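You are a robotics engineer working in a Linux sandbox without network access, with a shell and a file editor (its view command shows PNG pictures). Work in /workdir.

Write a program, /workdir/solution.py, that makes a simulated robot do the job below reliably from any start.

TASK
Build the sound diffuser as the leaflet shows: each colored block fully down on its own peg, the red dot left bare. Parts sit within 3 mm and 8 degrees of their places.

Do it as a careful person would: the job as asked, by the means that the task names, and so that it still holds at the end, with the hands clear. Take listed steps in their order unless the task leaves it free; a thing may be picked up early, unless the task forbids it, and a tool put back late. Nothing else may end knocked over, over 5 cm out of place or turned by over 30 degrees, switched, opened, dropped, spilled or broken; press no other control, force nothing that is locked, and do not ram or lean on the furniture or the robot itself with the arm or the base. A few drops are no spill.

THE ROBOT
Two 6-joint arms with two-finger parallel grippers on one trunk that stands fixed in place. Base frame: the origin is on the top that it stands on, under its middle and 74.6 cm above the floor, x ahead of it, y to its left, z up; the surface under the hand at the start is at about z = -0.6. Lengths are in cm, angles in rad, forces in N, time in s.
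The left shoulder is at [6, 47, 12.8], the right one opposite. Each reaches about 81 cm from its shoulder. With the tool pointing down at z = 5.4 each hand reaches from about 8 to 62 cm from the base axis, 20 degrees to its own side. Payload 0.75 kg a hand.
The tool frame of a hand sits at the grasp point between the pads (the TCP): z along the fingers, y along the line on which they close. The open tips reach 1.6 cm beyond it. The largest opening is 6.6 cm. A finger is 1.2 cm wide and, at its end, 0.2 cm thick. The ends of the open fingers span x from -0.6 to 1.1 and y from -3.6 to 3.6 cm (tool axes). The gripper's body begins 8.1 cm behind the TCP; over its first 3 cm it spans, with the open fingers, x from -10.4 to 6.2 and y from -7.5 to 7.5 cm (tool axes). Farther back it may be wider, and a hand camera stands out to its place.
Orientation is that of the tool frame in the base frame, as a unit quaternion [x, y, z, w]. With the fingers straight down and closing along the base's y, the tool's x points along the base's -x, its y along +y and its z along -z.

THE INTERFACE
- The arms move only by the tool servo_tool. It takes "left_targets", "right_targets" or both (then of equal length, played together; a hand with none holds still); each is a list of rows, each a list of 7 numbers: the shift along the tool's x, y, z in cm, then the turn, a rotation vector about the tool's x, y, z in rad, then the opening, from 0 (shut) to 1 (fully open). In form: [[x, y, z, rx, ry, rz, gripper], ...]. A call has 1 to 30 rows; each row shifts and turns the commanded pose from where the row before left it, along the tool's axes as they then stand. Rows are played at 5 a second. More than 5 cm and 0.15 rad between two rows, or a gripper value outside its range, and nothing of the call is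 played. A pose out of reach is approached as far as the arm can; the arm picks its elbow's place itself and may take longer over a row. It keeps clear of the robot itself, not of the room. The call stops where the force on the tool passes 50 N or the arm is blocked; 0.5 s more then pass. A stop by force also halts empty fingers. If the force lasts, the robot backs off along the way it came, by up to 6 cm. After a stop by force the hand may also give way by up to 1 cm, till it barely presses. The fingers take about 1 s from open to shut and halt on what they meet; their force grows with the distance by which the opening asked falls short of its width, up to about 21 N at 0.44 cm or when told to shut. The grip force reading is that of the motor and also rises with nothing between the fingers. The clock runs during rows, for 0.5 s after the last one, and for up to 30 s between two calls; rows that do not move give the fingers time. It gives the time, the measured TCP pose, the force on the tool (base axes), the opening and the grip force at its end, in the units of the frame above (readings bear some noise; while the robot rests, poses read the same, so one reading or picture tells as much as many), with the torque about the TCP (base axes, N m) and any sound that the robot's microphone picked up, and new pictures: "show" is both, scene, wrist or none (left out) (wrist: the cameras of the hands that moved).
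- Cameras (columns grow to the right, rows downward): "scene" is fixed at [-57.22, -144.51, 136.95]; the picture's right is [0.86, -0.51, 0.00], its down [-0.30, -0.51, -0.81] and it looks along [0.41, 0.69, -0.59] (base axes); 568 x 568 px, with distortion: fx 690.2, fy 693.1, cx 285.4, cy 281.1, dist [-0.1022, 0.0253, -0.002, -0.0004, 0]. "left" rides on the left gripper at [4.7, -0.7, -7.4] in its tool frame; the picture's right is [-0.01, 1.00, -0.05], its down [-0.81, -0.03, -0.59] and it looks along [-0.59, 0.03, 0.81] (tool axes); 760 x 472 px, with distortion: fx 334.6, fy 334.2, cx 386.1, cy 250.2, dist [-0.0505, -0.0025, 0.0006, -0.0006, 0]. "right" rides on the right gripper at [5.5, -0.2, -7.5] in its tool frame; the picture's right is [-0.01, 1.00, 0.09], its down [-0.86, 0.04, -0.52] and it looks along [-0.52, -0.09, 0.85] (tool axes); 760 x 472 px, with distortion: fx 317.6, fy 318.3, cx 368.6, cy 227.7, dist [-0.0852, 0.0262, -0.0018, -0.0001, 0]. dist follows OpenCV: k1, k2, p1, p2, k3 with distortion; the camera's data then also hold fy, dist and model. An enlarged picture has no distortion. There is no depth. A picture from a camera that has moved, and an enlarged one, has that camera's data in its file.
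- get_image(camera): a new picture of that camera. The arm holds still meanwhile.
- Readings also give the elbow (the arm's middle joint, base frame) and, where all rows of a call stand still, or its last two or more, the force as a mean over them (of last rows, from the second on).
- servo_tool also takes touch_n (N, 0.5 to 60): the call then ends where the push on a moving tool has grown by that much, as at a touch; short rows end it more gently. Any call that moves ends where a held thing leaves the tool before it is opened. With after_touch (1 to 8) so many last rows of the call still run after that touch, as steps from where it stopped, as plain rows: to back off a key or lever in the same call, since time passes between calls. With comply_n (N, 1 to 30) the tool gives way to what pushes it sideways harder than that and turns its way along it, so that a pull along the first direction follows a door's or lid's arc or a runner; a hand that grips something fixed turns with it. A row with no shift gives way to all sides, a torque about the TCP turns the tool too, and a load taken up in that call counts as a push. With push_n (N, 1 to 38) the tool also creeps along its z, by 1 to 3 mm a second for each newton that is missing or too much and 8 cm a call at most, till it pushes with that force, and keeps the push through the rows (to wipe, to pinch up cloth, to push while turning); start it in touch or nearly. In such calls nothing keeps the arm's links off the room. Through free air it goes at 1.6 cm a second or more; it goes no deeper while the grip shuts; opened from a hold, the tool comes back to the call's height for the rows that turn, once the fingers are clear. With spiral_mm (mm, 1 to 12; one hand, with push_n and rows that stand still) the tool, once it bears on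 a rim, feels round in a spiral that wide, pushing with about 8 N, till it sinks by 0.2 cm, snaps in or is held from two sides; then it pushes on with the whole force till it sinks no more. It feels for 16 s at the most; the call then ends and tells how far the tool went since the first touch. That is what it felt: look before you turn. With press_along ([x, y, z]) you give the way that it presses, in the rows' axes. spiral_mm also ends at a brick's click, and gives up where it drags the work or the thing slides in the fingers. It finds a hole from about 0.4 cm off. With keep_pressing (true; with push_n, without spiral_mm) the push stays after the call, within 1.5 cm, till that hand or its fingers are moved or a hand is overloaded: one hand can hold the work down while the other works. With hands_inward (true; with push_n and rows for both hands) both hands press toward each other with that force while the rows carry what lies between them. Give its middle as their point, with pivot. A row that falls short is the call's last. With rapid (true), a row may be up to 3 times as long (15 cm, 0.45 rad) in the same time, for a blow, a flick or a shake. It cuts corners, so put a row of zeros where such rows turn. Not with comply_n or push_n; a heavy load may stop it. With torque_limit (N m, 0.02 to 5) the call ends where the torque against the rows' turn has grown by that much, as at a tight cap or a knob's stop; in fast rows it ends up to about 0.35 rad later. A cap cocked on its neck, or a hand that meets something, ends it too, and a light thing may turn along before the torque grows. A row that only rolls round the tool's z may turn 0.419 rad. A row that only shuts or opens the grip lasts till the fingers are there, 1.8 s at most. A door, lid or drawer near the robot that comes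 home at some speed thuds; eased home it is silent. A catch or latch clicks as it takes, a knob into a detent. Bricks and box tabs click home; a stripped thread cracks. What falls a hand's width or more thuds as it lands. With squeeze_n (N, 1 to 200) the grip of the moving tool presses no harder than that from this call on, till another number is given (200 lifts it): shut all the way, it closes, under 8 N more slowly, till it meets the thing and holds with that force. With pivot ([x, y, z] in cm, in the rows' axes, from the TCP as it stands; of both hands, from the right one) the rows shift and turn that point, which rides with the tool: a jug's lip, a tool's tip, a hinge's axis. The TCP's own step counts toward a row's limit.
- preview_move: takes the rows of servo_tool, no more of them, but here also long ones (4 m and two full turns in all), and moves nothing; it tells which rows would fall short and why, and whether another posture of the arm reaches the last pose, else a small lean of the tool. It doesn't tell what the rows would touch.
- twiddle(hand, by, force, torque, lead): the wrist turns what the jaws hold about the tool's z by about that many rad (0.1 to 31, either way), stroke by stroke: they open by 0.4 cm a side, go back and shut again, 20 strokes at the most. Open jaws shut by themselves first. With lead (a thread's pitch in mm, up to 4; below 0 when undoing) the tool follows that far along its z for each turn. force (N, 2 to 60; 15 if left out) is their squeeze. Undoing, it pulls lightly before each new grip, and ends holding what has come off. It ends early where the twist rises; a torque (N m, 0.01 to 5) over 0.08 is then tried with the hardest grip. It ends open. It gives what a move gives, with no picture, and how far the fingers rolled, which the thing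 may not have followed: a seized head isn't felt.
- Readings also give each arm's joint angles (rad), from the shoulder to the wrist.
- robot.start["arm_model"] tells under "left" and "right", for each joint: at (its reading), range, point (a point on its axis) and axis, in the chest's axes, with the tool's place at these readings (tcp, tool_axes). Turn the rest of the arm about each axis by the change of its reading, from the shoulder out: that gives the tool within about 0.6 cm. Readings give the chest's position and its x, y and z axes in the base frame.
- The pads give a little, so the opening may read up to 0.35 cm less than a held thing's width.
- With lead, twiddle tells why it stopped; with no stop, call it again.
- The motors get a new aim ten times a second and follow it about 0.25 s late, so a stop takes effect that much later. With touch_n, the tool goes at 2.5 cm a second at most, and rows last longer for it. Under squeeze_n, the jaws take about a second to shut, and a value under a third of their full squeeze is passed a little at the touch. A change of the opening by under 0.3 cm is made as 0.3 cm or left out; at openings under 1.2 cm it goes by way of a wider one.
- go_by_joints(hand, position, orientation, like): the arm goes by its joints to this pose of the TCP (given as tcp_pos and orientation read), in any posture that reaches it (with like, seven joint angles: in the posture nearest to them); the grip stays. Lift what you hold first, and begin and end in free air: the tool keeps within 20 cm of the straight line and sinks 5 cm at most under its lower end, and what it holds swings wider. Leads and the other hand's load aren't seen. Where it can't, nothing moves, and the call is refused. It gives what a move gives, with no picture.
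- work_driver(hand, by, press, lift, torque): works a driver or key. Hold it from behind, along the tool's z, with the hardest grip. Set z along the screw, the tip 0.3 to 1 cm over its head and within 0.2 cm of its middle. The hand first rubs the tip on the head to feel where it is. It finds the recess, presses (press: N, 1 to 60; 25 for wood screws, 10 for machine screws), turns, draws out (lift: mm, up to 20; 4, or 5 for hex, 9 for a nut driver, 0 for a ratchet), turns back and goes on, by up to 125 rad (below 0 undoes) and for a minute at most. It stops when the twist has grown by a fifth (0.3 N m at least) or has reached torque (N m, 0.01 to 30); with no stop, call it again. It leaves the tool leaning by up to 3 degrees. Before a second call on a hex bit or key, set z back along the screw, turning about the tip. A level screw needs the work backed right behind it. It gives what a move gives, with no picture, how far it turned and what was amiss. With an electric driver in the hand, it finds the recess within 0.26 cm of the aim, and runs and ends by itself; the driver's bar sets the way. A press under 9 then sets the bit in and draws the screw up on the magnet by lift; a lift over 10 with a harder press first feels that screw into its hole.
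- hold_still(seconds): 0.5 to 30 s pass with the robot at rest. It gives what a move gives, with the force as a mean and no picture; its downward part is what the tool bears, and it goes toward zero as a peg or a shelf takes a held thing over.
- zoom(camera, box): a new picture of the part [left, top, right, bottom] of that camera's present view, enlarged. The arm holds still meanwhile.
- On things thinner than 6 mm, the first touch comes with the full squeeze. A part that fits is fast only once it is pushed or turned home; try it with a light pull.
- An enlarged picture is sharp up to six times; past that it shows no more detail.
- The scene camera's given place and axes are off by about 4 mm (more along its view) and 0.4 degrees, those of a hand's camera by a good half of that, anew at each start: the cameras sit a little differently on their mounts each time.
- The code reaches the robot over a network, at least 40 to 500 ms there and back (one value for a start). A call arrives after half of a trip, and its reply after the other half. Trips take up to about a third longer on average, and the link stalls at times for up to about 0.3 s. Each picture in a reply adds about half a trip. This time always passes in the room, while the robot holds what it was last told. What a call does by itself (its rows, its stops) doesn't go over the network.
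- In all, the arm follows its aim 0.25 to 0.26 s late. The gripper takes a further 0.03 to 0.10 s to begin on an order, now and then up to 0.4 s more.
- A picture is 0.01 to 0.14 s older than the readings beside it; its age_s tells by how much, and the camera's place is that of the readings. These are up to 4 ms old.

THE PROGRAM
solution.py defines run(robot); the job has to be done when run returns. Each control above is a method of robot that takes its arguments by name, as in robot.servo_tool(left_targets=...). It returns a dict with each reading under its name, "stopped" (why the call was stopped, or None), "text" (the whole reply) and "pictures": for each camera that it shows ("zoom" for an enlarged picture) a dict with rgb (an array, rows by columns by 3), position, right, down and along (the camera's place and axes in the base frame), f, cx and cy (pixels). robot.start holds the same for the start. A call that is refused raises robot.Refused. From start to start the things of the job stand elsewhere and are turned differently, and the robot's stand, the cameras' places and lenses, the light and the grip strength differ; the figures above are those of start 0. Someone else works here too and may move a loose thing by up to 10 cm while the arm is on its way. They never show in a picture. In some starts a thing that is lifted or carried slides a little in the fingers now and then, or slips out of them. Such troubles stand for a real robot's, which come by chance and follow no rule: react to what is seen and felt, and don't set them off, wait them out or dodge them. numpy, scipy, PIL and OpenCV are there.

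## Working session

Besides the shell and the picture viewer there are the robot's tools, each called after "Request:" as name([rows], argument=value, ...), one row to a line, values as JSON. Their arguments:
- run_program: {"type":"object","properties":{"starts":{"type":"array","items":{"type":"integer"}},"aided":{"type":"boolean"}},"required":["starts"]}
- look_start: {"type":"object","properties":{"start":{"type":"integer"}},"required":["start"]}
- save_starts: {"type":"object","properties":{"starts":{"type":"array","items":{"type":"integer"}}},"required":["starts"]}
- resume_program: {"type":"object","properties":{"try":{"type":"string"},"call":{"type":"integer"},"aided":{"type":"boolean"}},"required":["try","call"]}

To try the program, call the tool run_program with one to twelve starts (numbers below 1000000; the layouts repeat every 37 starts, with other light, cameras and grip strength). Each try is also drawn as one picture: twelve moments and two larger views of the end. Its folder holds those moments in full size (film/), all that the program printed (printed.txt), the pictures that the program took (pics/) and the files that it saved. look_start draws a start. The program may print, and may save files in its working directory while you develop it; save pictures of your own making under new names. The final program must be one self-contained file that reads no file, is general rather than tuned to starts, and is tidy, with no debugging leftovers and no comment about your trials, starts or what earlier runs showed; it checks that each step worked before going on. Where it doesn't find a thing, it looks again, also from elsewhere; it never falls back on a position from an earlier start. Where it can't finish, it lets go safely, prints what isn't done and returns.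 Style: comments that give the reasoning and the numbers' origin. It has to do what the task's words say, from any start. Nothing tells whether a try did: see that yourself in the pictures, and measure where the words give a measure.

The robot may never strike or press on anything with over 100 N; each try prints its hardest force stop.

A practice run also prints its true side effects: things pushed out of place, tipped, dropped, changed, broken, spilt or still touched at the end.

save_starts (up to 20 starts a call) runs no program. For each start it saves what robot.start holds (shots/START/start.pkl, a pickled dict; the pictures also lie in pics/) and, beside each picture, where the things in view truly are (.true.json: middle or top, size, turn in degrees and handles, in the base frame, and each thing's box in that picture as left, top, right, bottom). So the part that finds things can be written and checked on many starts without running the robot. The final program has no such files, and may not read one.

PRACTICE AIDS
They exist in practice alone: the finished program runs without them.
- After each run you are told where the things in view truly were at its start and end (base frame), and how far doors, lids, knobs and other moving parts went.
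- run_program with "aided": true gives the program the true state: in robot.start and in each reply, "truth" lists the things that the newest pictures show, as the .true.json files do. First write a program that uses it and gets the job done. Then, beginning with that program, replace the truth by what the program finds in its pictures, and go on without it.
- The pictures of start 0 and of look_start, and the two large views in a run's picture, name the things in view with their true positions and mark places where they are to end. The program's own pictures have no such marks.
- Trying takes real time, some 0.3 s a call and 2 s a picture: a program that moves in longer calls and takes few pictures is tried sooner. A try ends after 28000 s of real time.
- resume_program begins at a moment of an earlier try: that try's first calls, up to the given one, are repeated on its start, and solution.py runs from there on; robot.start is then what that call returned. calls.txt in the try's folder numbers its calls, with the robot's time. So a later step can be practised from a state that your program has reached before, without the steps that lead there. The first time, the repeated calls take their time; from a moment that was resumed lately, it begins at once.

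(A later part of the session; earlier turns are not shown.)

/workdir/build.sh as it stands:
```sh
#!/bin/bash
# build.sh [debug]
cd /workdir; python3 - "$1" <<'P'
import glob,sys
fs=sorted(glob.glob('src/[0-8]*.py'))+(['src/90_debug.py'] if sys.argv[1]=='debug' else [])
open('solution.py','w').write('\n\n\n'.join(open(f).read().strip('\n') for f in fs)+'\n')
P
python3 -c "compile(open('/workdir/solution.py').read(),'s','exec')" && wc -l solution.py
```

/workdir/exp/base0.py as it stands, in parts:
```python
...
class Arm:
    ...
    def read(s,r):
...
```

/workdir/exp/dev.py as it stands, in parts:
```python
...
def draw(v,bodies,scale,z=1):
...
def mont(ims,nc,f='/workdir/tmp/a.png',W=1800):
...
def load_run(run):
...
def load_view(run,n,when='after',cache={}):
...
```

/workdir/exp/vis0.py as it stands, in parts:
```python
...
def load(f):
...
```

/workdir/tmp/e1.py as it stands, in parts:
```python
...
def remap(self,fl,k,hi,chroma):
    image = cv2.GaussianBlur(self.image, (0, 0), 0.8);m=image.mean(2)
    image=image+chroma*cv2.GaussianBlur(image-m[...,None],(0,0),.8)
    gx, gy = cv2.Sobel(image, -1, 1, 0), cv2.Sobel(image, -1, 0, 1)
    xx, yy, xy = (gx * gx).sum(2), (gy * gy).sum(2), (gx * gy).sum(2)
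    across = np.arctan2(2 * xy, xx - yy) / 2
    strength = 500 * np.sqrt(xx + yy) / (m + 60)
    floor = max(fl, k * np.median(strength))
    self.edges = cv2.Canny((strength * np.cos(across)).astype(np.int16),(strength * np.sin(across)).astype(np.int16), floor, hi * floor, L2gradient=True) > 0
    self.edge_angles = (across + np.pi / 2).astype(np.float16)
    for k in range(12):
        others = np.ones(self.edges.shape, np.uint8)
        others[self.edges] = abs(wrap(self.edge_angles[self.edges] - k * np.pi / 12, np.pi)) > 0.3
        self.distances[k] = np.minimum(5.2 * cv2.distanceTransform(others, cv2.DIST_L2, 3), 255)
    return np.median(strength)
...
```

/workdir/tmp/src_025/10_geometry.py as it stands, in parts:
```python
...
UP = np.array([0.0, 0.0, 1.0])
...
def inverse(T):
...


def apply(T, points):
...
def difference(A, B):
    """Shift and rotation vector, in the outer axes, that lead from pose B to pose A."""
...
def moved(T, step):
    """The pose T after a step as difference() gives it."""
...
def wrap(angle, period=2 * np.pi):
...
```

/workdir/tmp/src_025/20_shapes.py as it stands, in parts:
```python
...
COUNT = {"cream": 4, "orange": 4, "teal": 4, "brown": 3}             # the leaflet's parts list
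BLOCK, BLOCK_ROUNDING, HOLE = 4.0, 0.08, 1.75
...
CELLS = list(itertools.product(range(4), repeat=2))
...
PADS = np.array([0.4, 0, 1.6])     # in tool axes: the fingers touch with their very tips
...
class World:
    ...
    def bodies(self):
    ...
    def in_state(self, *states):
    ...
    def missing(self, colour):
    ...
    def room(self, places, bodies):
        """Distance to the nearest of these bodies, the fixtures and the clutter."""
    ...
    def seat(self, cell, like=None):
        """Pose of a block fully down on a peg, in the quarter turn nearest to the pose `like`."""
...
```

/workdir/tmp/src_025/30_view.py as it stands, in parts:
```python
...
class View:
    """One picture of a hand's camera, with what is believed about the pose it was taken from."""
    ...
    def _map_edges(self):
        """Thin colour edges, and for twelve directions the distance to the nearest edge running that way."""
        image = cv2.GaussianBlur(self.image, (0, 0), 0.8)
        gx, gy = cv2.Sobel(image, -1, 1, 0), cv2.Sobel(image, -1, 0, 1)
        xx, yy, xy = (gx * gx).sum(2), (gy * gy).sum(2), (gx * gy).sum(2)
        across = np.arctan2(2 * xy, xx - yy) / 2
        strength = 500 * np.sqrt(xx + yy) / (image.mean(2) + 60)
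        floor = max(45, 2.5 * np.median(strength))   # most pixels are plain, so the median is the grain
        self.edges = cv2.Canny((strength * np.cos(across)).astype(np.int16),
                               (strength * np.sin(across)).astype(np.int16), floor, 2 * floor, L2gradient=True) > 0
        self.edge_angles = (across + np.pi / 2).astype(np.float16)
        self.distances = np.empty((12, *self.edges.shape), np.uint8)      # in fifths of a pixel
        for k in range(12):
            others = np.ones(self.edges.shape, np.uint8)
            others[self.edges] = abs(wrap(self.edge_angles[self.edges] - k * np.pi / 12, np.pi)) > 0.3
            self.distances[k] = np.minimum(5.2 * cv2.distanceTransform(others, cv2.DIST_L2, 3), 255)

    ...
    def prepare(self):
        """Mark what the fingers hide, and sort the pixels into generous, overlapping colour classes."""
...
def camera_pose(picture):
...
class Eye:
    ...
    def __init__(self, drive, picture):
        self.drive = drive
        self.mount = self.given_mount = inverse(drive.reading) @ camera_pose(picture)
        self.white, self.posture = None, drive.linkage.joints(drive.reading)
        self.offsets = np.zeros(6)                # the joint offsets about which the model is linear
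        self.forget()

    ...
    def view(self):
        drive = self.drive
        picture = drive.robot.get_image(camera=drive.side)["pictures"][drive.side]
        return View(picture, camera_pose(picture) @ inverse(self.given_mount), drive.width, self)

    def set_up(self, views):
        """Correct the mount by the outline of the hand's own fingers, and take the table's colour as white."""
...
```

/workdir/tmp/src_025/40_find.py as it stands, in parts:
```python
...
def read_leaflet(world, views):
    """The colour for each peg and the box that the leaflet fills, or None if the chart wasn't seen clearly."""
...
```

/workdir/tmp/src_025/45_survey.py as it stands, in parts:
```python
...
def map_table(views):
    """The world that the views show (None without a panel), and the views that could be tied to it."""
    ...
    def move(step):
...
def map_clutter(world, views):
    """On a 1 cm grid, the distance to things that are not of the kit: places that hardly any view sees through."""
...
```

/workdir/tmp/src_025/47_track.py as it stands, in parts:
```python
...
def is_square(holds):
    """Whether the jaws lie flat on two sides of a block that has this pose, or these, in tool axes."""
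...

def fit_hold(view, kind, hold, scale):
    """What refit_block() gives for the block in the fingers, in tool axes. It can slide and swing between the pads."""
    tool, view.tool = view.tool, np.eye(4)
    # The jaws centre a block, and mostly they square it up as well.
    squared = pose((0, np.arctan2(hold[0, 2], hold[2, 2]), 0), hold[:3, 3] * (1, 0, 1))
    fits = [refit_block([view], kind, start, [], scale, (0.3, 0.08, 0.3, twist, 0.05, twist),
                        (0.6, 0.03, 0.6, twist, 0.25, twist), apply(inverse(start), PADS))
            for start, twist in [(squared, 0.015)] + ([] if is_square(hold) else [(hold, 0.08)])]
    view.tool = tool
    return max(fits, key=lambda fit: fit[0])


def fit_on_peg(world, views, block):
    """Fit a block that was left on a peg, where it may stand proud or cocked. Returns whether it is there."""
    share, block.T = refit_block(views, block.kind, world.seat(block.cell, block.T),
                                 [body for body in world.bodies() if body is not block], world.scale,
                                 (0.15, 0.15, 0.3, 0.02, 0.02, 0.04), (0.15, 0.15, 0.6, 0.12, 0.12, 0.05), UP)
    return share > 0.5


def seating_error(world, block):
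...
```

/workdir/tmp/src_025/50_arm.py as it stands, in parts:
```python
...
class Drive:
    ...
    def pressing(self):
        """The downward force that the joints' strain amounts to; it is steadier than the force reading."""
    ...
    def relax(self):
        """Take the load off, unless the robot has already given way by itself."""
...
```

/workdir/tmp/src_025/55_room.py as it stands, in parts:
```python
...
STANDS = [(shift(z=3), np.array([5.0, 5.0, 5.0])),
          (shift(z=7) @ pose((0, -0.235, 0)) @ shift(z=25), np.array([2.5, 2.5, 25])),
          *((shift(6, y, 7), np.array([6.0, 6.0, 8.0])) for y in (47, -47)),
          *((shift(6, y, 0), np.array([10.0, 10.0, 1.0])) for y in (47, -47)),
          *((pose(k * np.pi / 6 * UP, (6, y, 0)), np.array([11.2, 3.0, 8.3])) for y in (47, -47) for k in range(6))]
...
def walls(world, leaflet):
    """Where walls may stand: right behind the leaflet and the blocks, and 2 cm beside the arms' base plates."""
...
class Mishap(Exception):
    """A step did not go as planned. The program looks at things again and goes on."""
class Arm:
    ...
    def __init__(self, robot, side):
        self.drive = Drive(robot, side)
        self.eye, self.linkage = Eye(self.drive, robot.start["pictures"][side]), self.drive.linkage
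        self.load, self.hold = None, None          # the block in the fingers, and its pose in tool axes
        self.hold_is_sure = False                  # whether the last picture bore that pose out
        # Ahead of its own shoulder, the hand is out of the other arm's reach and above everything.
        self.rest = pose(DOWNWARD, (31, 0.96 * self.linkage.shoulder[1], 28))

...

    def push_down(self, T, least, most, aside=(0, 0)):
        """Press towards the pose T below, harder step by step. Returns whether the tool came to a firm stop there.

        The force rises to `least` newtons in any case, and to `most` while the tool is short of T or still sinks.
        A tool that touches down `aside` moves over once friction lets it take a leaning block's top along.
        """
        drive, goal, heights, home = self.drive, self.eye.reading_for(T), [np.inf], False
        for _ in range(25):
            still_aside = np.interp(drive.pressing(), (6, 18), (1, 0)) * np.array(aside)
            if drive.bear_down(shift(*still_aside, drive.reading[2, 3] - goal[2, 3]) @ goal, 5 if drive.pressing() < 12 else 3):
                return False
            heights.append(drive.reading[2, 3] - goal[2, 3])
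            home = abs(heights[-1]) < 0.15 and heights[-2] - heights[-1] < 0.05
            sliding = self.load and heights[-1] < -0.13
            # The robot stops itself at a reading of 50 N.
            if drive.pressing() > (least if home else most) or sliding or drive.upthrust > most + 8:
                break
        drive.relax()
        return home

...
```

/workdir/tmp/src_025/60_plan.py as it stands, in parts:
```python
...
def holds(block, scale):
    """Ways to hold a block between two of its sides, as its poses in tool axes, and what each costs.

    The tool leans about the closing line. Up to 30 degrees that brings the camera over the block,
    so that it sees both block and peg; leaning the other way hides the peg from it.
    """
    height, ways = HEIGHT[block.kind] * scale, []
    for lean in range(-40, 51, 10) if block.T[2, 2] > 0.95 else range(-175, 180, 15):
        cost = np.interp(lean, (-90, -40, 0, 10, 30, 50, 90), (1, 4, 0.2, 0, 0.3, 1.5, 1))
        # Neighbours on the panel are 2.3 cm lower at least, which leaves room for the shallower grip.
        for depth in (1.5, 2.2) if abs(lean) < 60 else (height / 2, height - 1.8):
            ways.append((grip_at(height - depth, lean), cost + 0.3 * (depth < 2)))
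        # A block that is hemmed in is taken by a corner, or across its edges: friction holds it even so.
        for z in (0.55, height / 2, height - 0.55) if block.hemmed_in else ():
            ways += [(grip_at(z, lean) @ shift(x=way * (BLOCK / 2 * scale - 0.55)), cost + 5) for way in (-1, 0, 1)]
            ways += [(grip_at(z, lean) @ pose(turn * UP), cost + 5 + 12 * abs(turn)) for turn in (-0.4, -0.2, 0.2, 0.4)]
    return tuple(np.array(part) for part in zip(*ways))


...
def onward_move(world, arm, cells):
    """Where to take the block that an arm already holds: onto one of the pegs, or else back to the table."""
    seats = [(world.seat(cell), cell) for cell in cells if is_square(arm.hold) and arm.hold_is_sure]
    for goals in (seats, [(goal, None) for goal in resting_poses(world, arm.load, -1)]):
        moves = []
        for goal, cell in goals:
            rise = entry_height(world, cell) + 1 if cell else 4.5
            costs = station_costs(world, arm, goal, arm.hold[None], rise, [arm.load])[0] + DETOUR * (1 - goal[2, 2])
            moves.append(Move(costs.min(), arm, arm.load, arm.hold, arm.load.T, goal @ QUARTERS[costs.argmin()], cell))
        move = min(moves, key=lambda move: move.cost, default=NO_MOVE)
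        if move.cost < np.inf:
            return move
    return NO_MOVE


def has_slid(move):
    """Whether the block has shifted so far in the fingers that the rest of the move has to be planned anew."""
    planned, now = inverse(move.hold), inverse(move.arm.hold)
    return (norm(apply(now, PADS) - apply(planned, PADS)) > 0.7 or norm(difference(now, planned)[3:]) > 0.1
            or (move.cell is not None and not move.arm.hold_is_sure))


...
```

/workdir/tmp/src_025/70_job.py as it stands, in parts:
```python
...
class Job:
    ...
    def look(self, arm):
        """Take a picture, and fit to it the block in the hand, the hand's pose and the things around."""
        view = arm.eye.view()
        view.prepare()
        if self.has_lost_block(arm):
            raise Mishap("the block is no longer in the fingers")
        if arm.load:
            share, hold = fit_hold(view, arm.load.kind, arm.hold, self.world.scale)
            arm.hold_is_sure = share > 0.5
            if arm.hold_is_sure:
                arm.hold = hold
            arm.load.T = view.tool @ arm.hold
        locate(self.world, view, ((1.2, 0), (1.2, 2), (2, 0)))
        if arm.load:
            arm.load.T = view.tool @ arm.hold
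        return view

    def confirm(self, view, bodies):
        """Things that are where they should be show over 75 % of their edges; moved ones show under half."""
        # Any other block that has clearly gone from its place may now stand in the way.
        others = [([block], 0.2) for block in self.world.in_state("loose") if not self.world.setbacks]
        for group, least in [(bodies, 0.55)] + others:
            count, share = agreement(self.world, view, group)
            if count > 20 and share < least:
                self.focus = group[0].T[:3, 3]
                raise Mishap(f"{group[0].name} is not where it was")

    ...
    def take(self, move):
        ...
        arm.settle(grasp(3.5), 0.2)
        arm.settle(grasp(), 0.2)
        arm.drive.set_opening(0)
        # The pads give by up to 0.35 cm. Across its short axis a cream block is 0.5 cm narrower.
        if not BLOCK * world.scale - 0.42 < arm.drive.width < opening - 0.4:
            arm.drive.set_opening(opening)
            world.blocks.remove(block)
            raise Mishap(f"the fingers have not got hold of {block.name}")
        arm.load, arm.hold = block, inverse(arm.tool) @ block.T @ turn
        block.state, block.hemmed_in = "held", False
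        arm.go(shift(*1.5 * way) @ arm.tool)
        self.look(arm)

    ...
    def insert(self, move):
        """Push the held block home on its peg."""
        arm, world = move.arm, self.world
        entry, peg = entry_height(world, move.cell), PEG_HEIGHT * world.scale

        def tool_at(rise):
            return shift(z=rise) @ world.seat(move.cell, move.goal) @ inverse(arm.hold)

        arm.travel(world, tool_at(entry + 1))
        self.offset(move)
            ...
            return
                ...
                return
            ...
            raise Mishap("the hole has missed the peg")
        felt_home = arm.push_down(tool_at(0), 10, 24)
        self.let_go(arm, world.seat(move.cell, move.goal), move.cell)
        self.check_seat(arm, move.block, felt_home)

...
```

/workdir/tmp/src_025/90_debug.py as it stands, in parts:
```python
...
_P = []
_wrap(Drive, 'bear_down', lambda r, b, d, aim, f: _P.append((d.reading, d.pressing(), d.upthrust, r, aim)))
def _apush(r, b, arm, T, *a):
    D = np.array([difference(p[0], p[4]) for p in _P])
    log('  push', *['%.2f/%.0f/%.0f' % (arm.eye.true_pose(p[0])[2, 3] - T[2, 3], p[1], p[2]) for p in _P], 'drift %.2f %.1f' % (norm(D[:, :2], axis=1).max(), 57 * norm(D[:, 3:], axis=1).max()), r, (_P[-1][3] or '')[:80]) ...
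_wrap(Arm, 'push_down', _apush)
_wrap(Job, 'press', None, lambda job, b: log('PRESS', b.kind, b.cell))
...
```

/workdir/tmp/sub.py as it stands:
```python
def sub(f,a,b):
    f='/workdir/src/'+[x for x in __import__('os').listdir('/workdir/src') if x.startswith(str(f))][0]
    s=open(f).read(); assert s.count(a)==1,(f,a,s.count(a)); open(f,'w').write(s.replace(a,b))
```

```bash
cd /workdir && python3 - <<'E'
exec(open('tmp/sub.py').read())
sub(30,'''        floor = max(45, 2.5 * np.median(strength))   # most pixels are plain, so the median is the grain
        self.edges = cv2.Canny((strength * np.cos(across)).astype(np.int16),
                               (strength * np.sin(across)).astype(np.int16), floor, 2 * floor, L2gradient=True) > 0
''','''        # Most pixels are plain, so the median is the grain. Cream on the table stands out from it only threefold.
        grain = max(np.median(strength), 24)
        self.edges = cv2.Canny((strength * np.cos(across)).astype(np.int16), (strength * np.sin(across)).astype(np.int16),
                               2.1 * grain, 3.4 * grain, L2gradient=True) > 0
''')
sub(30,'''        return View(picture, camera_pose(picture) @ inverse(self.given_mount), drive.width, self)
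''','''        # The tool's readings are noisy, so the mount that they give is averaged over all pictures.
        self.pictures += 1
        change = difference(inverse(drive.reading) @ camera_pose(picture), self.given_mount)
        self.given_mount = moved(self.given_mount, change / self.pictures)
        return View(picture, camera_pose(picture) @ inverse(self.given_mount), drive.width, self)
''')
sub(30,'''        self.drive = drive
        self.mount =''','''        self.drive, self.pictures = drive, 1
        self.mount =''')
sub(47,'''def fit_hold(view''','''def shows_side(eye, hold, scale):
    """Whether the camera sees a side of the held block. Its top alone gives its lean only to about 3 degrees."""
    return abs(apply(inverse(hold), eye.mount[:3, 3])[0]) > BLOCK * scale / 2 + 0.15


def slid_by(before, after, distance):
    """Whether a held block has moved by more than that distance at the pads, or has swung by over 0.1 rad."""
    return (norm(apply(inverse(after), PADS) - apply(inverse(before), PADS)) > distance
            or norm(difference(after, before)[3:]) > 0.1)


def fit_hold(view''')
sub(47,'''(0.15, 0.15, 0.6, 0.12, 0.12, 0.05), UP)
    return share > 0.5
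''','''(0.15, 0.15, 0.6, 0.12, 0.12, 0.05), UP)
    # A fit that sinks into the panel has matched something else.
    return share > 0.5 and block.T[2, 3] > world.seat(block.cell)[2, 3] - 0.35
''')
sub(60,'''    planned, now = inverse(move.hold), inverse(move.arm.hold)
    return (norm(apply(now, PADS) - apply(planned, PADS)) > 0.7 or norm(difference(now, planned)[3:]) > 0.1
            or (move.cell is not None and not move.arm.hold_is_sure))
''','''    return slid_by(move.hold, move.arm.hold, 0.7) or (move.cell is not None and not move.arm.hold_is_sure)
''')
sub(60,'''    The tool leans about the closing line. Up to 30 degrees that brings the camera over the block,
    so that it sees both block and peg; leaning the other way hides the peg from it.
''','''    The tool leans about the closing line. At 10 degrees the camera sees a side of the block and the pegs around.
    Near 30 degrees it is straight over the block and sees only its top; leaning the other way hides the pegs.
''')
sub(60,'(-90, -40, 0, 10, 30, 50, 90), (1, 4, 0.2, 0, 0.3, 1.5, 1))','(-90, -40, 0, 10, 20, 30, 50, 90), (1, 4, 0.2, 0, 0.3, 1, 1.6, 1))')
sub(60,'''    seats = [(world.seat(cell), cell) for cell in cells if is_square(arm.hold) and arm.hold_is_sure]
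    for goals in (seats, [(goal''','''    seats = [(world.seat(cell), cell) for cell in cells if is_square(arm.hold) and arm.hold_is_sure and not arm.has_missed]
    for goals in (seats, [(goal''')
sub(55,'''        self.hold_is_sure = False                  # whether the last picture bore that pose out
''','''        self.expected_hold = None                  # where the fit of that pose starts
        self.hold_is_sure = False                  # whether the last picture bore that pose out
        self.has_missed = False                    # whether the block, held like this, has missed its peg
''')
sub(55,'''    def push_down(self, T, least, most, aside=(0, 0)):''','''    def push_down(self, T, least, most, aside=(0, 0), gate=np.inf):''')
sub(55,'''take a leaning block's top along.
''','''take a leaning block's top along.
        One that the first 9 N don't get below the height `gate` bears on the wrong thing.
''')
sub(55,'''            sliding = self.load and heights[-1] < -0.13
            # The robot stops itself at a reading of 50 N.
            if drive.pressing() > (least if home else most) or sliding or drive.upthrust > most + 8:
                break
        drive.relax()
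''','''            # Below T, the fingers are sliding down the block, or have slipped off its top.
            too_low = heights[-1] < (-0.13 if self.load else -0.5)
            self.has_missed = drive.pressing() > 9 and heights[-1] > gate
            # The robot stops itself at a reading of 50 N.
            if drive.pressing() > (least if home else most) or drive.upthrust > most + 8 or too_low or self.has_missed:
                break
        drive.relax()
        if self.has_missed:
            raise Mishap("the block stands on the top of its peg")
''')
sub(70,'''            share, hold = fit_hold(view, arm.load.kind, arm.hold, self.world.scale)
            arm.hold_is_sure = share > 0.5
            if arm.hold_is_sure:
                arm.hold = hold
''','''            share, hold = fit_hold(view, arm.load.kind, arm.expected_hold, self.world.scale)
            arm.hold_is_sure = share > 0.5
            if arm.hold_is_sure:
                arm.hold = hold
                # Weak fits that each began at the last one would add up their errors.
                if shows_side(arm.eye, hold, self.world.scale) or slid_by(arm.expected_hold, hold, 0.2):
                    arm.expected_hold = hold
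''')
sub(70,'''    def confirm(self, view, bodies):
        """Things that are where they should be show over 75 % of their edges; moved ones show under half."""
        # Any other block that has clearly gone from its place may now stand in the way.
        others = [([block], 0.2) for block in self.world.in_state("loose") if not self.world.setbacks]
        for group, least in [(bodies, 0.55)] + others:
''','''    def confirm(self, view, bodies):
        """Make sure that the bodies are where they should be, by the share of their edges that the view shows.

        A cream block in the hand's shadow may show only half of them. So may the panel's grid if it is one peg off.
        """
        # Any other block that has clearly gone from its place may now stand in the way.
        others = [([block], 0.2) for block in self.world.in_state("loose") if not self.world.setbacks]
        for group, least in [(bodies, 0.4 if bodies[0].kind == "cream" else 0.55)] + others:
''')
sub(70,'''        arm.load, arm.hold = block, inverse(arm.tool) @ block.T @ turn
''','''        arm.load, arm.has_missed = block, False
        arm.hold = arm.expected_hold = inverse(arm.tool) @ block.T @ turn
''')
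sub(70,'''        felt_home = arm.push_down(tool_at(0), 10, 24)
''','''        # A hole that has found the peg slides over its 2 mm chamfer with next to no force.
        felt_home = arm.push_down(tool_at(0), 10, 24, gate=peg - 0.13)
''')
E
sed -i 's/lambda r, b, d, aim, f/lambda r, b, d, aim, f/; s/def _apush(r, b, arm, T, \*a):/def _apush(r, b, arm, T, *a, **k):/' src/90_debug.py
sed -i "s/^_wrap(Arm, 'push_down', _apush)/_wrap(Arm, 'push_down', _apush, lambda *a, **k: _P.clear())/" src/90_debug.py
cat src/45_survey.py; cat src/00_head.py
```

```text
# ---------------------------------------------------------------- mapping the table

TABLE_GUESS = -0.45    # the robot stands up to 1 cm above the work; refined with the kit's size


def found_world(views):
    """A world with the panel alone, and the views that show it, with their poses set by it."""
    sightings = []
    for view in views:
        view.tool = view.reading
        merit, panel = find_panel(view)
        if merit > 30:
            sightings.append((view, inverse(view.camera) @ panel.T, panel.T))
    # The leaflet pictures the panel too; the real one is that on which most views agree.
    sightings = max(([other for other in sightings if norm(difference(other[2], T) * (1, 1, 1, 15, 15, 15)) < 8]
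                     for _, _, T in sightings), key=len, default=[])
    if not sightings:
        return None, []
    world, T = World(), sightings[0][2]
    world.panel = Body("panel", pose(yaw_of(T) * UP, (*T[:2, 3], TABLE_GUESS)))
    world.scale = np.median([(view.camera[2, 3] - TABLE_GUESS) / inverse(seen)[2, 3] for view, seen, _ in sightings])
    for view, seen, _ in sightings:
        view.tool = world.panel.T @ inverse(view.eye.mount @ pose(seen[:3, :3], seen[:3, 3] * world.scale))
    return world, [view for view, _, _ in sightings]


def refit(world, views):
    """Fit everything to all the views at once, and let the eyes learn their pose errors afresh from that."""
    for view in views:
        view.eye.forget()
    for eye, fitted in adjust(world, views, (4, 3, 3, 2), surveying=True).items():
        eye.learn(*fitted)


def support(world, views, block):
    """Edge points by which the views speak for a block, less those by which they speak against it."""
    votes = []
    for view in views:
        count, share, coloured = evidence(view, block, world.bodies(), world.scale)
        votes.append(count * ((share - 0.5) if not coloured < 0.6 else -0.5))
    return sum(votes)


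def add_blocks(world, view, views):
    """Add the blocks newly found in one view, unless the other views deny them."""
    for colour in reversed(HEIGHT):
        for _, block in find_blocks(world, view, colour):
            if has_room(world, block) and support(world, views, block) > 5:
                world.blocks.append(block)


def has_room(world, block):
    middle = block.middle(world.scale)
    beside = abs(apply(inverse(world.panel.T), middle)[:2]).max() > (PANEL / 2 + 1.5) * world.scale
    return beside and all(norm((middle - other.middle(world.scale))[:2]) > 0.9 * BLOCK * world.scale
                          for other in world.blocks if other is not block and other.state != "held")


def map_table(views):
    """The world that the views show (None without a panel), and the views that could be tied to it."""
    world, placed = found_world(views)
    if not placed:
        return None, []
    refit(world, placed)
    for view in placed:
        add_blocks(world, view, placed)
    refit(world, placed)
    # Each further view is tied to what is known by then, the one that shows most of it first.
    waiting = [view for view in views if view not in placed]
    while waiting:
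        view = max(waiting, key=lambda v: len(visible_edges(v, world.bodies(), [], world.scale, spacing=12)[0]))
        waiting.remove(view)
        if locate(world, view):
            placed.append(view)
            add_blocks(world, view, placed)
    refit(world, placed)
    world.blocks = [block for block in world.blocks if support(world, placed, block) > 8]
    for view in placed:
        if any(world.missing(colour) > 0 for colour in COUNT):
            add_blocks(world, view, placed)
    world.blocks.sort(key=lambda block: -support(world, placed, block))
    world.blocks = [block for colour in COUNT for block in [b for b in world.blocks if b.kind == colour][:COUNT[colour]]]
    refit(world, placed)
    return world, placed


def agreement(world, view, bodies):
    """How many of the bodies' edge points a view should show, and the share that it roughly does."""
    _, _, pixels, tangents = visible_edges(view, bodies, world.bodies(), world.scale)
    return len(pixels), (view.edge_match(pixels, tangents, 1.5) > 0.5).sum() / max(len(pixels), 1)


def refind_panel(world, views, reach):
    """Move the panel and the blocks on its pegs, by up to `reach` cm, to where the views show them."""
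    riders = [world.panel] + world.in_state("seated", "proud")
    starts, centre = [body.T for body in riders], world.panel.T[:3, 3]
    pixels_per_cm = np.mean([view.focal[0] / norm(view.camera[:3, 3] - centre) for view in views])

    def move(step):
        for body, T in zip(riders, starts):
            body.T = moved(starts[0], step) @ inverse(starts[0]) @ T
        return [visible_edges(view, riders, riders + world.in_state("held"), world.scale, 1.2 * pixels_per_cm) for view in views]

    def merit(edges, steps, blur, every=1):
        return np.hstack([np.zeros((len(steps), 5))] + [
            view.edge_match(view.project(displaced(points[::every], -steps, centre)), tangents[::every], blur)
            for view, (_, points, _, tangents) in zip(views, edges)]).mean(1)

    # Shifts on a 5 mm grid are tried for turns that move the panel's rim by as much.
    line, found = np.arange(-reach, reach + 0.1, 0.5), []
    shifts = np.array([(x, y, 0, 0, 0, 0) for x in line for y in line])
    for turn in np.outer(np.arange(-int(reach), int(reach) + 1), (0, 0, 0, 0, 0, 0.05)):
        merits = merit(move(turn), shifts, 0.3 * pixels_per_cm, every=len(views))
        found.append((merits.max(), turn + shifts[merits.argmax()]))
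    step = max(found, key=lambda item: item[0])[1]
    edges, centre = move(step), centre + step[:3]
    move(step + climb(lambda steps, blur: merit(edges, steps, blur), np.diag(np.square((0.2, 0.2, 0, 0, 0, 0.02))),
                      (4, 3, 2, 1.5), tries=200))


def locate(world, view, searches=((1.2, 0), (2, 0), (3, 0))):
    """Find the pose that a view was taken from by the known things in it. Returns whether they fitted.

    Each search gives the doubt about that pose, as align() takes it, and how far the panel may have shifted.
    """
    view.eye.move_on(view.reading)
    places, trials = [body.T for body in world.bodies()], []

    def restore(tool, poses):
        view.tool = tool
        for body, T in zip(world.bodies(), poses):
            body.T = T

    for doubt, reach in searches:
        if reach:
            refind_panel(world, [view], reach)
        align(world, view, doubt)
        fitted = adjust(world, [view], (4, 3, 2))[view.eye]
        count, share = agreement(world, view, world.landmarks())
        # The pegs repeat, so a shifted panel is believed only if all else on it fits as well.
        sound = count >= 25 and (share > 0.75 or not reach)
        trials.append((share * sound, view.tool, [body.T for body in world.bodies()], fitted))
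        restore(view.eye.true_pose(view.reading), places)
        if share > 0.75 or count < 25:
            break
    share, tool, poses, fitted = max(trials, key=lambda trial: trial[0])
    if share > 0.55:
        restore(tool, poses)
        view.eye.learn(*fitted)
    return share > 0.55


def map_clutter(world, views):
    """On a 1 cm grid, the distance to things that are not of the kit: places that hardly any view sees through."""
    grid = np.moveaxis(np.indices((72, 108, 14)), 0, -1) + CLUTTER_ORIGIN
    points = grid.reshape(-1, 3)
    taken, free = np.zeros((2, len(points)))
    for view in views:
        kit = view.silhouette(world.bodies(), world.scale)
        known = grown(kit, 4) | view.blind
        # White things have the table's colour, but their edges give them away; the gaps between are closed.
        strange = (view.edges | ~view.classes[COLOURS.index("pale")]) & ~known
        strange = ~grown(~grown(strange, 15), 14) & ~known
        clear = ~strange & ~grown(known, 5) | kit & ~view.classes[COLOURS.index("pale")]
        shown, at = unhidden(view, points, world.blocks, world.scale), view.index(view.project(points))
        taken, free = taken + (shown & strange[at]), free + (shown & clear[at])
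    solid = ((taken >= 2) & (taken > 4 * free)).reshape(grid.shape[:3])
    # Higher up, too few views overlap to clear the air: there only what goes on from below counts.
    solid[..., 7:] = np.cumprod(solid[..., 7:], axis=2)
    solid = np.cumsum(solid[..., ::-1], axis=2)[..., ::-1] > 0
    # What is lower than 4 cm or narrower than 2 cm is a shadow. Things of known shape need no such rough outline.
    solid &= solid[..., 3:4] & (box_distance(grid, *world.fixtures[0]) > 6)
    for body in world.bodies():
        solid &= box_distance(grid[..., :1, :], *body.box(world.scale)) > 1
    solid = ndimage.binary_opening(solid, np.ones((2, 2, 1)))
    return ndimage.distance_transform_edt(~np.pad(solid, ((0, 0), (0, 0), (0, 5))))
import itertools
from collections import namedtuple

import cv2
import numpy as np
from numpy.linalg import norm
from scipy import ndimage
from scipy.spatial.transform import Rotation
```

```bash
cd /workdir && cat > tmp/s1.py <<'E'
exec(open('/workdir/exp/dev.py').read())
for run in sys.argv[1:]:
    run=run.split('/')[-1];t=time.time()
    R,A=load_run(run);V=[]
    for side in('left','right'):
        e=A[side].eye;own=[View(dict(r['meta'],rgb=cv2.imread(f'/workdir/runs/{run}/v{n:03d}.jpg')[...,::-1]),r['reading'],r['opening'],e) for n,r in enumerate(R[:17]) if r['side']==side]
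        e.set_up(own)
        for v in own: v.prepare()
        V+=own
    w,placed=map_table(V);lf=read_leaflet(w,placed)
    w.fixtures=[lf[1]]+STANDS+walls(w,lf[1]);cl=map_clutter(w,placed);old=pickle.load(open(f'/workdir/runs/{run}/room.pkl','rb'))[1]
    r=[r for r in R if 'before' in r][0]
    d=[min([norm(b.T[:2,3]-o[1][:2,3]) for o in r['before'] if o[0]==b.kind],default=99) for b in w.bodies()]
    print(run,len(placed),[w.missing(c) for c in COUNT],'%.3f %.3f dmax %.2f'%(w.scale,r['scale'],max(d)),''.join((lf[0].get(c) or '.')[0] for c in CELLS),'clutter',(cl==0).sum(),(old==0).sum(),'%.0fs'%(time.time()-t),flush=True)
E
export OMP_NUM_THREADS=1 OPENBLAS_NUM_THREADS=1; ls -d runs/016_* runs/018_* runs/025_* | xargs -P2 -n1 python3 tmp/s1.py 2>&1 | tail -30
```

```text
016_start10 17 [0, 0, 0, 0] 1.011 1.011 dmax 0.00 cbottobcotcb.cto clutter 12138 10718 26s
016_start11 17 [0, 0, 0, 0] 0.961 0.961 dmax 0.01 cbottobcotcb.cto clutter 14464 13713 27s
016_start12 17 [0, 0, 0, 0] 0.943 0.943 dmax 0.01 cbottobcotcb.cto clutter 15544 13866 25s
016_start2 17 [0, 0, 0, 0] 0.972 0.972 dmax 0.00 cbottobcotcb.cto clutter 15741 14034 24s
016_start7 17 [0, 0, 0, 0] 1.071 1.071 dmax 0.01 cbottobcotcb.cto clutter 9202 8215 24s
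016_start3 17 [0, 0, 0, 0] 1.058 1.058 dmax 0.00 cbottobcotcb.cto clutter 14385 12854 28s
018_start24 17 [0, 0, 0, 0] 1.007 1.007 dmax 0.00 cbottobcotcb.cto clutter 6075 5591 24s
018_start26 17 [0, 0, 0, 0] 0.931 0.931 dmax 29.83 cbottobcotcb.cto clutter 10859 9760 22s
018_start28 17 [0, 0, 0, 0] 0.953 0.953 dmax 0.01 cbottobcotcb.cto clutter 13209 12032 22s
018_start27 17 [0, 0, 0, 0] 0.960 0.960 dmax 0.01 cbottobcotcb.cto clutter 14566 12900 32s
018_start31 17 [0, 0, 0, 0] 0.957 0.957 dmax 0.01 cbottobcotcb.cto clutter 15383 13801 22s
018_start32 17 [0, 0, 0, 0] 1.023 1.023 dmax 0.00 cbottobcotcb.cto clutter 16562 15339 24s
018_start35 17 [0, 0, 0, 0] 0.941 0.941 dmax 0.00 cbottobcotcb.cto clutter 12083 11401 22s
018_start36 17 [0, 0, 0, 0] 0.964 0.964 dmax 46.92 cbottobcotcb.cto clutter 10246 10078 25s
025_start1002 17 [0, 0, 0, 0] 1.057 1.057 dmax 0.00 cbottobcotcb.cto clutter 14252 12199 24s
025_start1052 17 [0, 0, 0, 0] 0.953 0.953 dmax 0.01 cbottobcotcb.cto clutter 14911 13699 21s
025_start1062 17 [0, 0, 0, 0] 0.933 0.933 dmax 0.01 cbottobcotcb.cto clutter 16982 15612 20s
025_start1079 17 [0, 0, 0, 0] 0.973 0.973 dmax 28.98 cbottobcotcb.cto clutter 13229 12056 22s
025_start1092 17 [0, 0, 0, 0] 1.025 1.025 dmax 0.00 cbottobcotcb.cto clutter 9674 8835 26s
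025_start22 17 [0, 0, 0, 0] 1.074 1.074 dmax 0.00 cbottobcotcb.cto clutter 11591 10762 24s
025_start27 17 [0, 0, 0, 0] 0.960 0.960 dmax 0.01 cbottobcotcb.cto clutter 14619 13239 32s
025_start36 17 [0, 0, 0, 0] 0.965 0.965 dmax 0.01 cbottobcotcb.cto clutter 10430 9620 25s
```

```bash
cd /workdir && grep -m1 WORLD runs/025_start1079/trace.txt | grep -o 'missing.*'; grep -m1 WORLD runs/018_start26/trace.txt | grep -o 'missing.*'; python3 - <<'E'
exec(open('/workdir/exp/dev.py').read())
ims=[]
for run,ns in(('025_start1002',(2,11)),('016_start12',(1,12))):
    for n in ns:
        w,v=load_view(run,n);im=draw(v,[],1);im[v.edges]=(0,0,255);ims.append(im)
mont(ims,2)
E
```

```text
missing [0, 1, 0, 0]
missing [0, 1, 0, 0]
```

View /workdir/tmp/a.png

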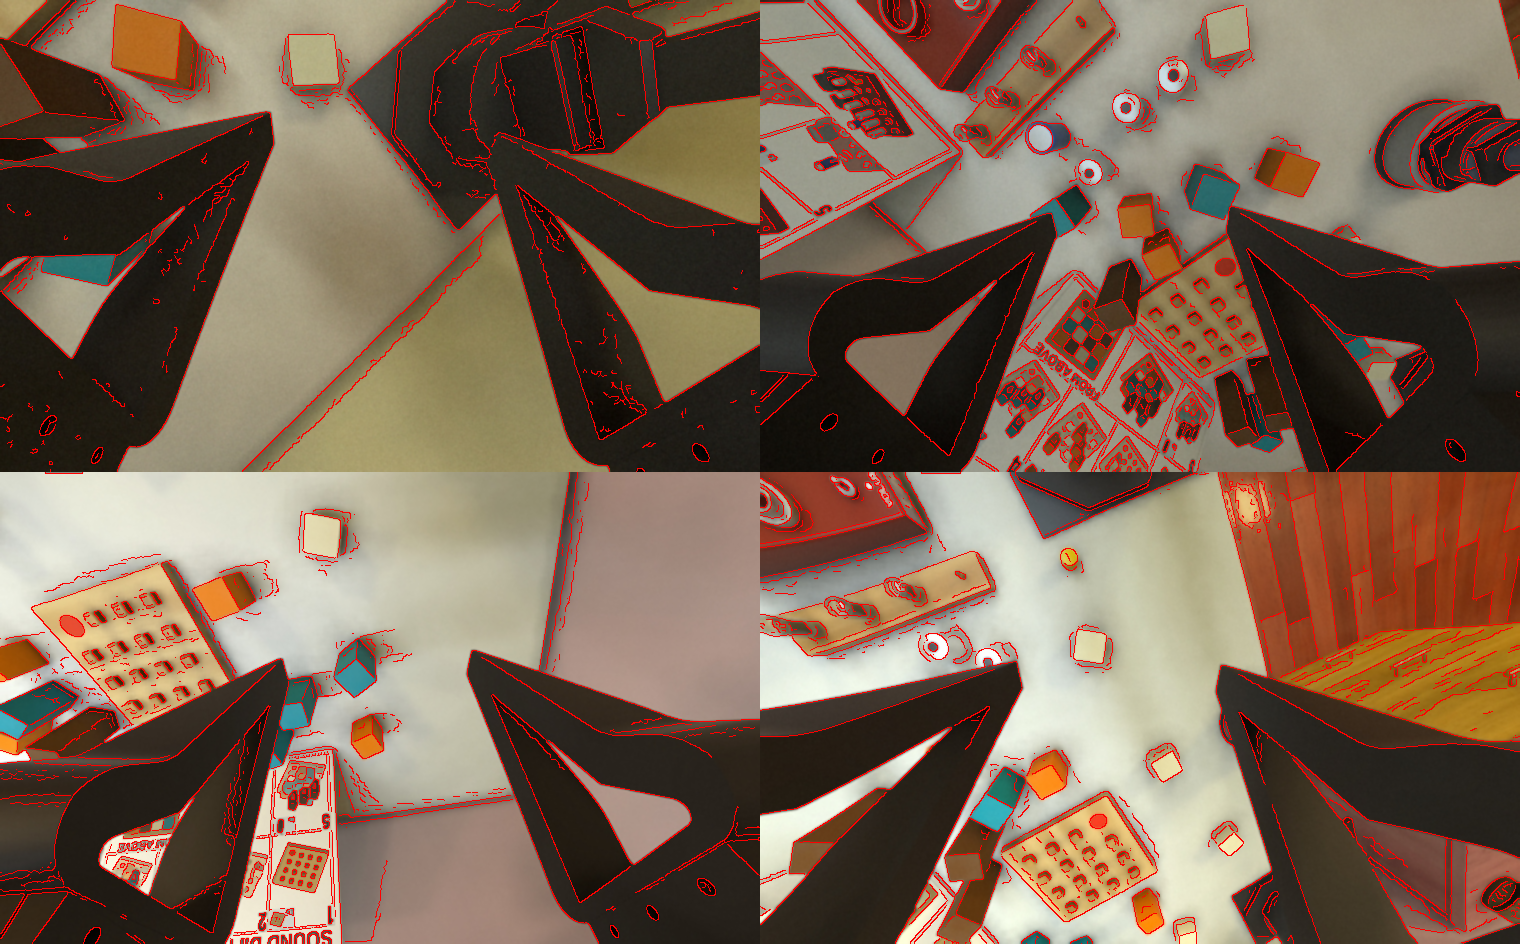

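```bash
cd /workdir && python3 - <<'E'
exec(open('tmp/sub.py').read())
sub(30,'''        # Most pixels are plain, so the median is the grain. Cream on the table stands out from it only threefold.
        grain = max(np.median(strength), 24)
        self.edges = cv2.Canny((strength * np.cos(across)).astype(np.int16), (strength * np.sin(across)).astype(np.int16),
                               2.1 * grain, 3.4 * grain, L2gradient=True) > 0
''','''        grain = max(np.median(strength), 20)         # most pixels are plain, so the median is the grain
        slopes = [(strength * part(across)).astype(np.int16) for part in (np.cos, np.sin)]
        # Cream on the table stands out as little as shadows do, so fainter edges count where a model expects one.
        self.edges, faint = (cv2.Canny(*slopes, low * grain, high * grain, L2gradient=True) > 0
                             for low, high in ((2.5, 5), (2.1, 3.4)))
''')
sub(30,'''            others[self.edges] = abs(wrap(self.edge_angles[self.edges] - k''','''            others[faint] = abs(wrap(self.edge_angles[faint] - k''')
E
export OMP_NUM_THREADS=1 OPENBLAS_NUM_THREADS=1; ls -d runs/025_* | xargs -P2 -n1 python3 tmp/s1.py 2>&1 | tail -30; ./build.sh debug; python3 -c "
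for l in (0,5,8,9,13,17,20,21,23,25,29,30,33,34): print(l,[n for n in range(1100,1140) if n%37==l],end=' ')"
```

```text
025_start1052 17 [0, 0, 0, 0] 0.953 0.953 dmax 0.00 cbottobcotcb.cto clutter 13631 13699 22s
025_start1002 17 [0, 0, 0, 0] 1.057 1.057 dmax 0.00 cbottobcotcb.cto clutter 12314 12199 23s
025_start1062 17 [0, 0, 0, 0] 0.933 0.933 dmax 0.01 cbottobcotcb.cto clutter 15452 15612 20s
025_start1079 17 [0, 0, 0, 0] 0.973 0.973 dmax 28.98 cbottobcotcb.cto clutter 11745 12056 22s
025_start1092 17 [0, 0, 0, 0] 1.025 1.025 dmax 0.00 cbottobcotcb.cto clutter 8893 8835 26s
025_start22 17 [0, 0, 0, 0] 1.074 1.074 dmax 0.00 cbottobcotcb.cto clutter 10711 10762 24s
025_start36 17 [0, 0, 0, 0] 0.965 0.965 dmax 0.01 cbottobcotcb.cto clutter 9569 9620 26s
025_start27 17 [0, 0, 0, 0] 0.960 0.960 dmax 0.01 cbottobcotcb.cto clutter 12994 13239 31s
2391 solution.py
0 [1110] 5 [1115] 8 [1118] 9 [1119] 13 [1123] 17 [1127] 20 [1130] 21 [1131] 23 [1133] 25 [1135] 29 [1102, 1139] 30 [1103] 33 [1106] 34 [1107] 
```

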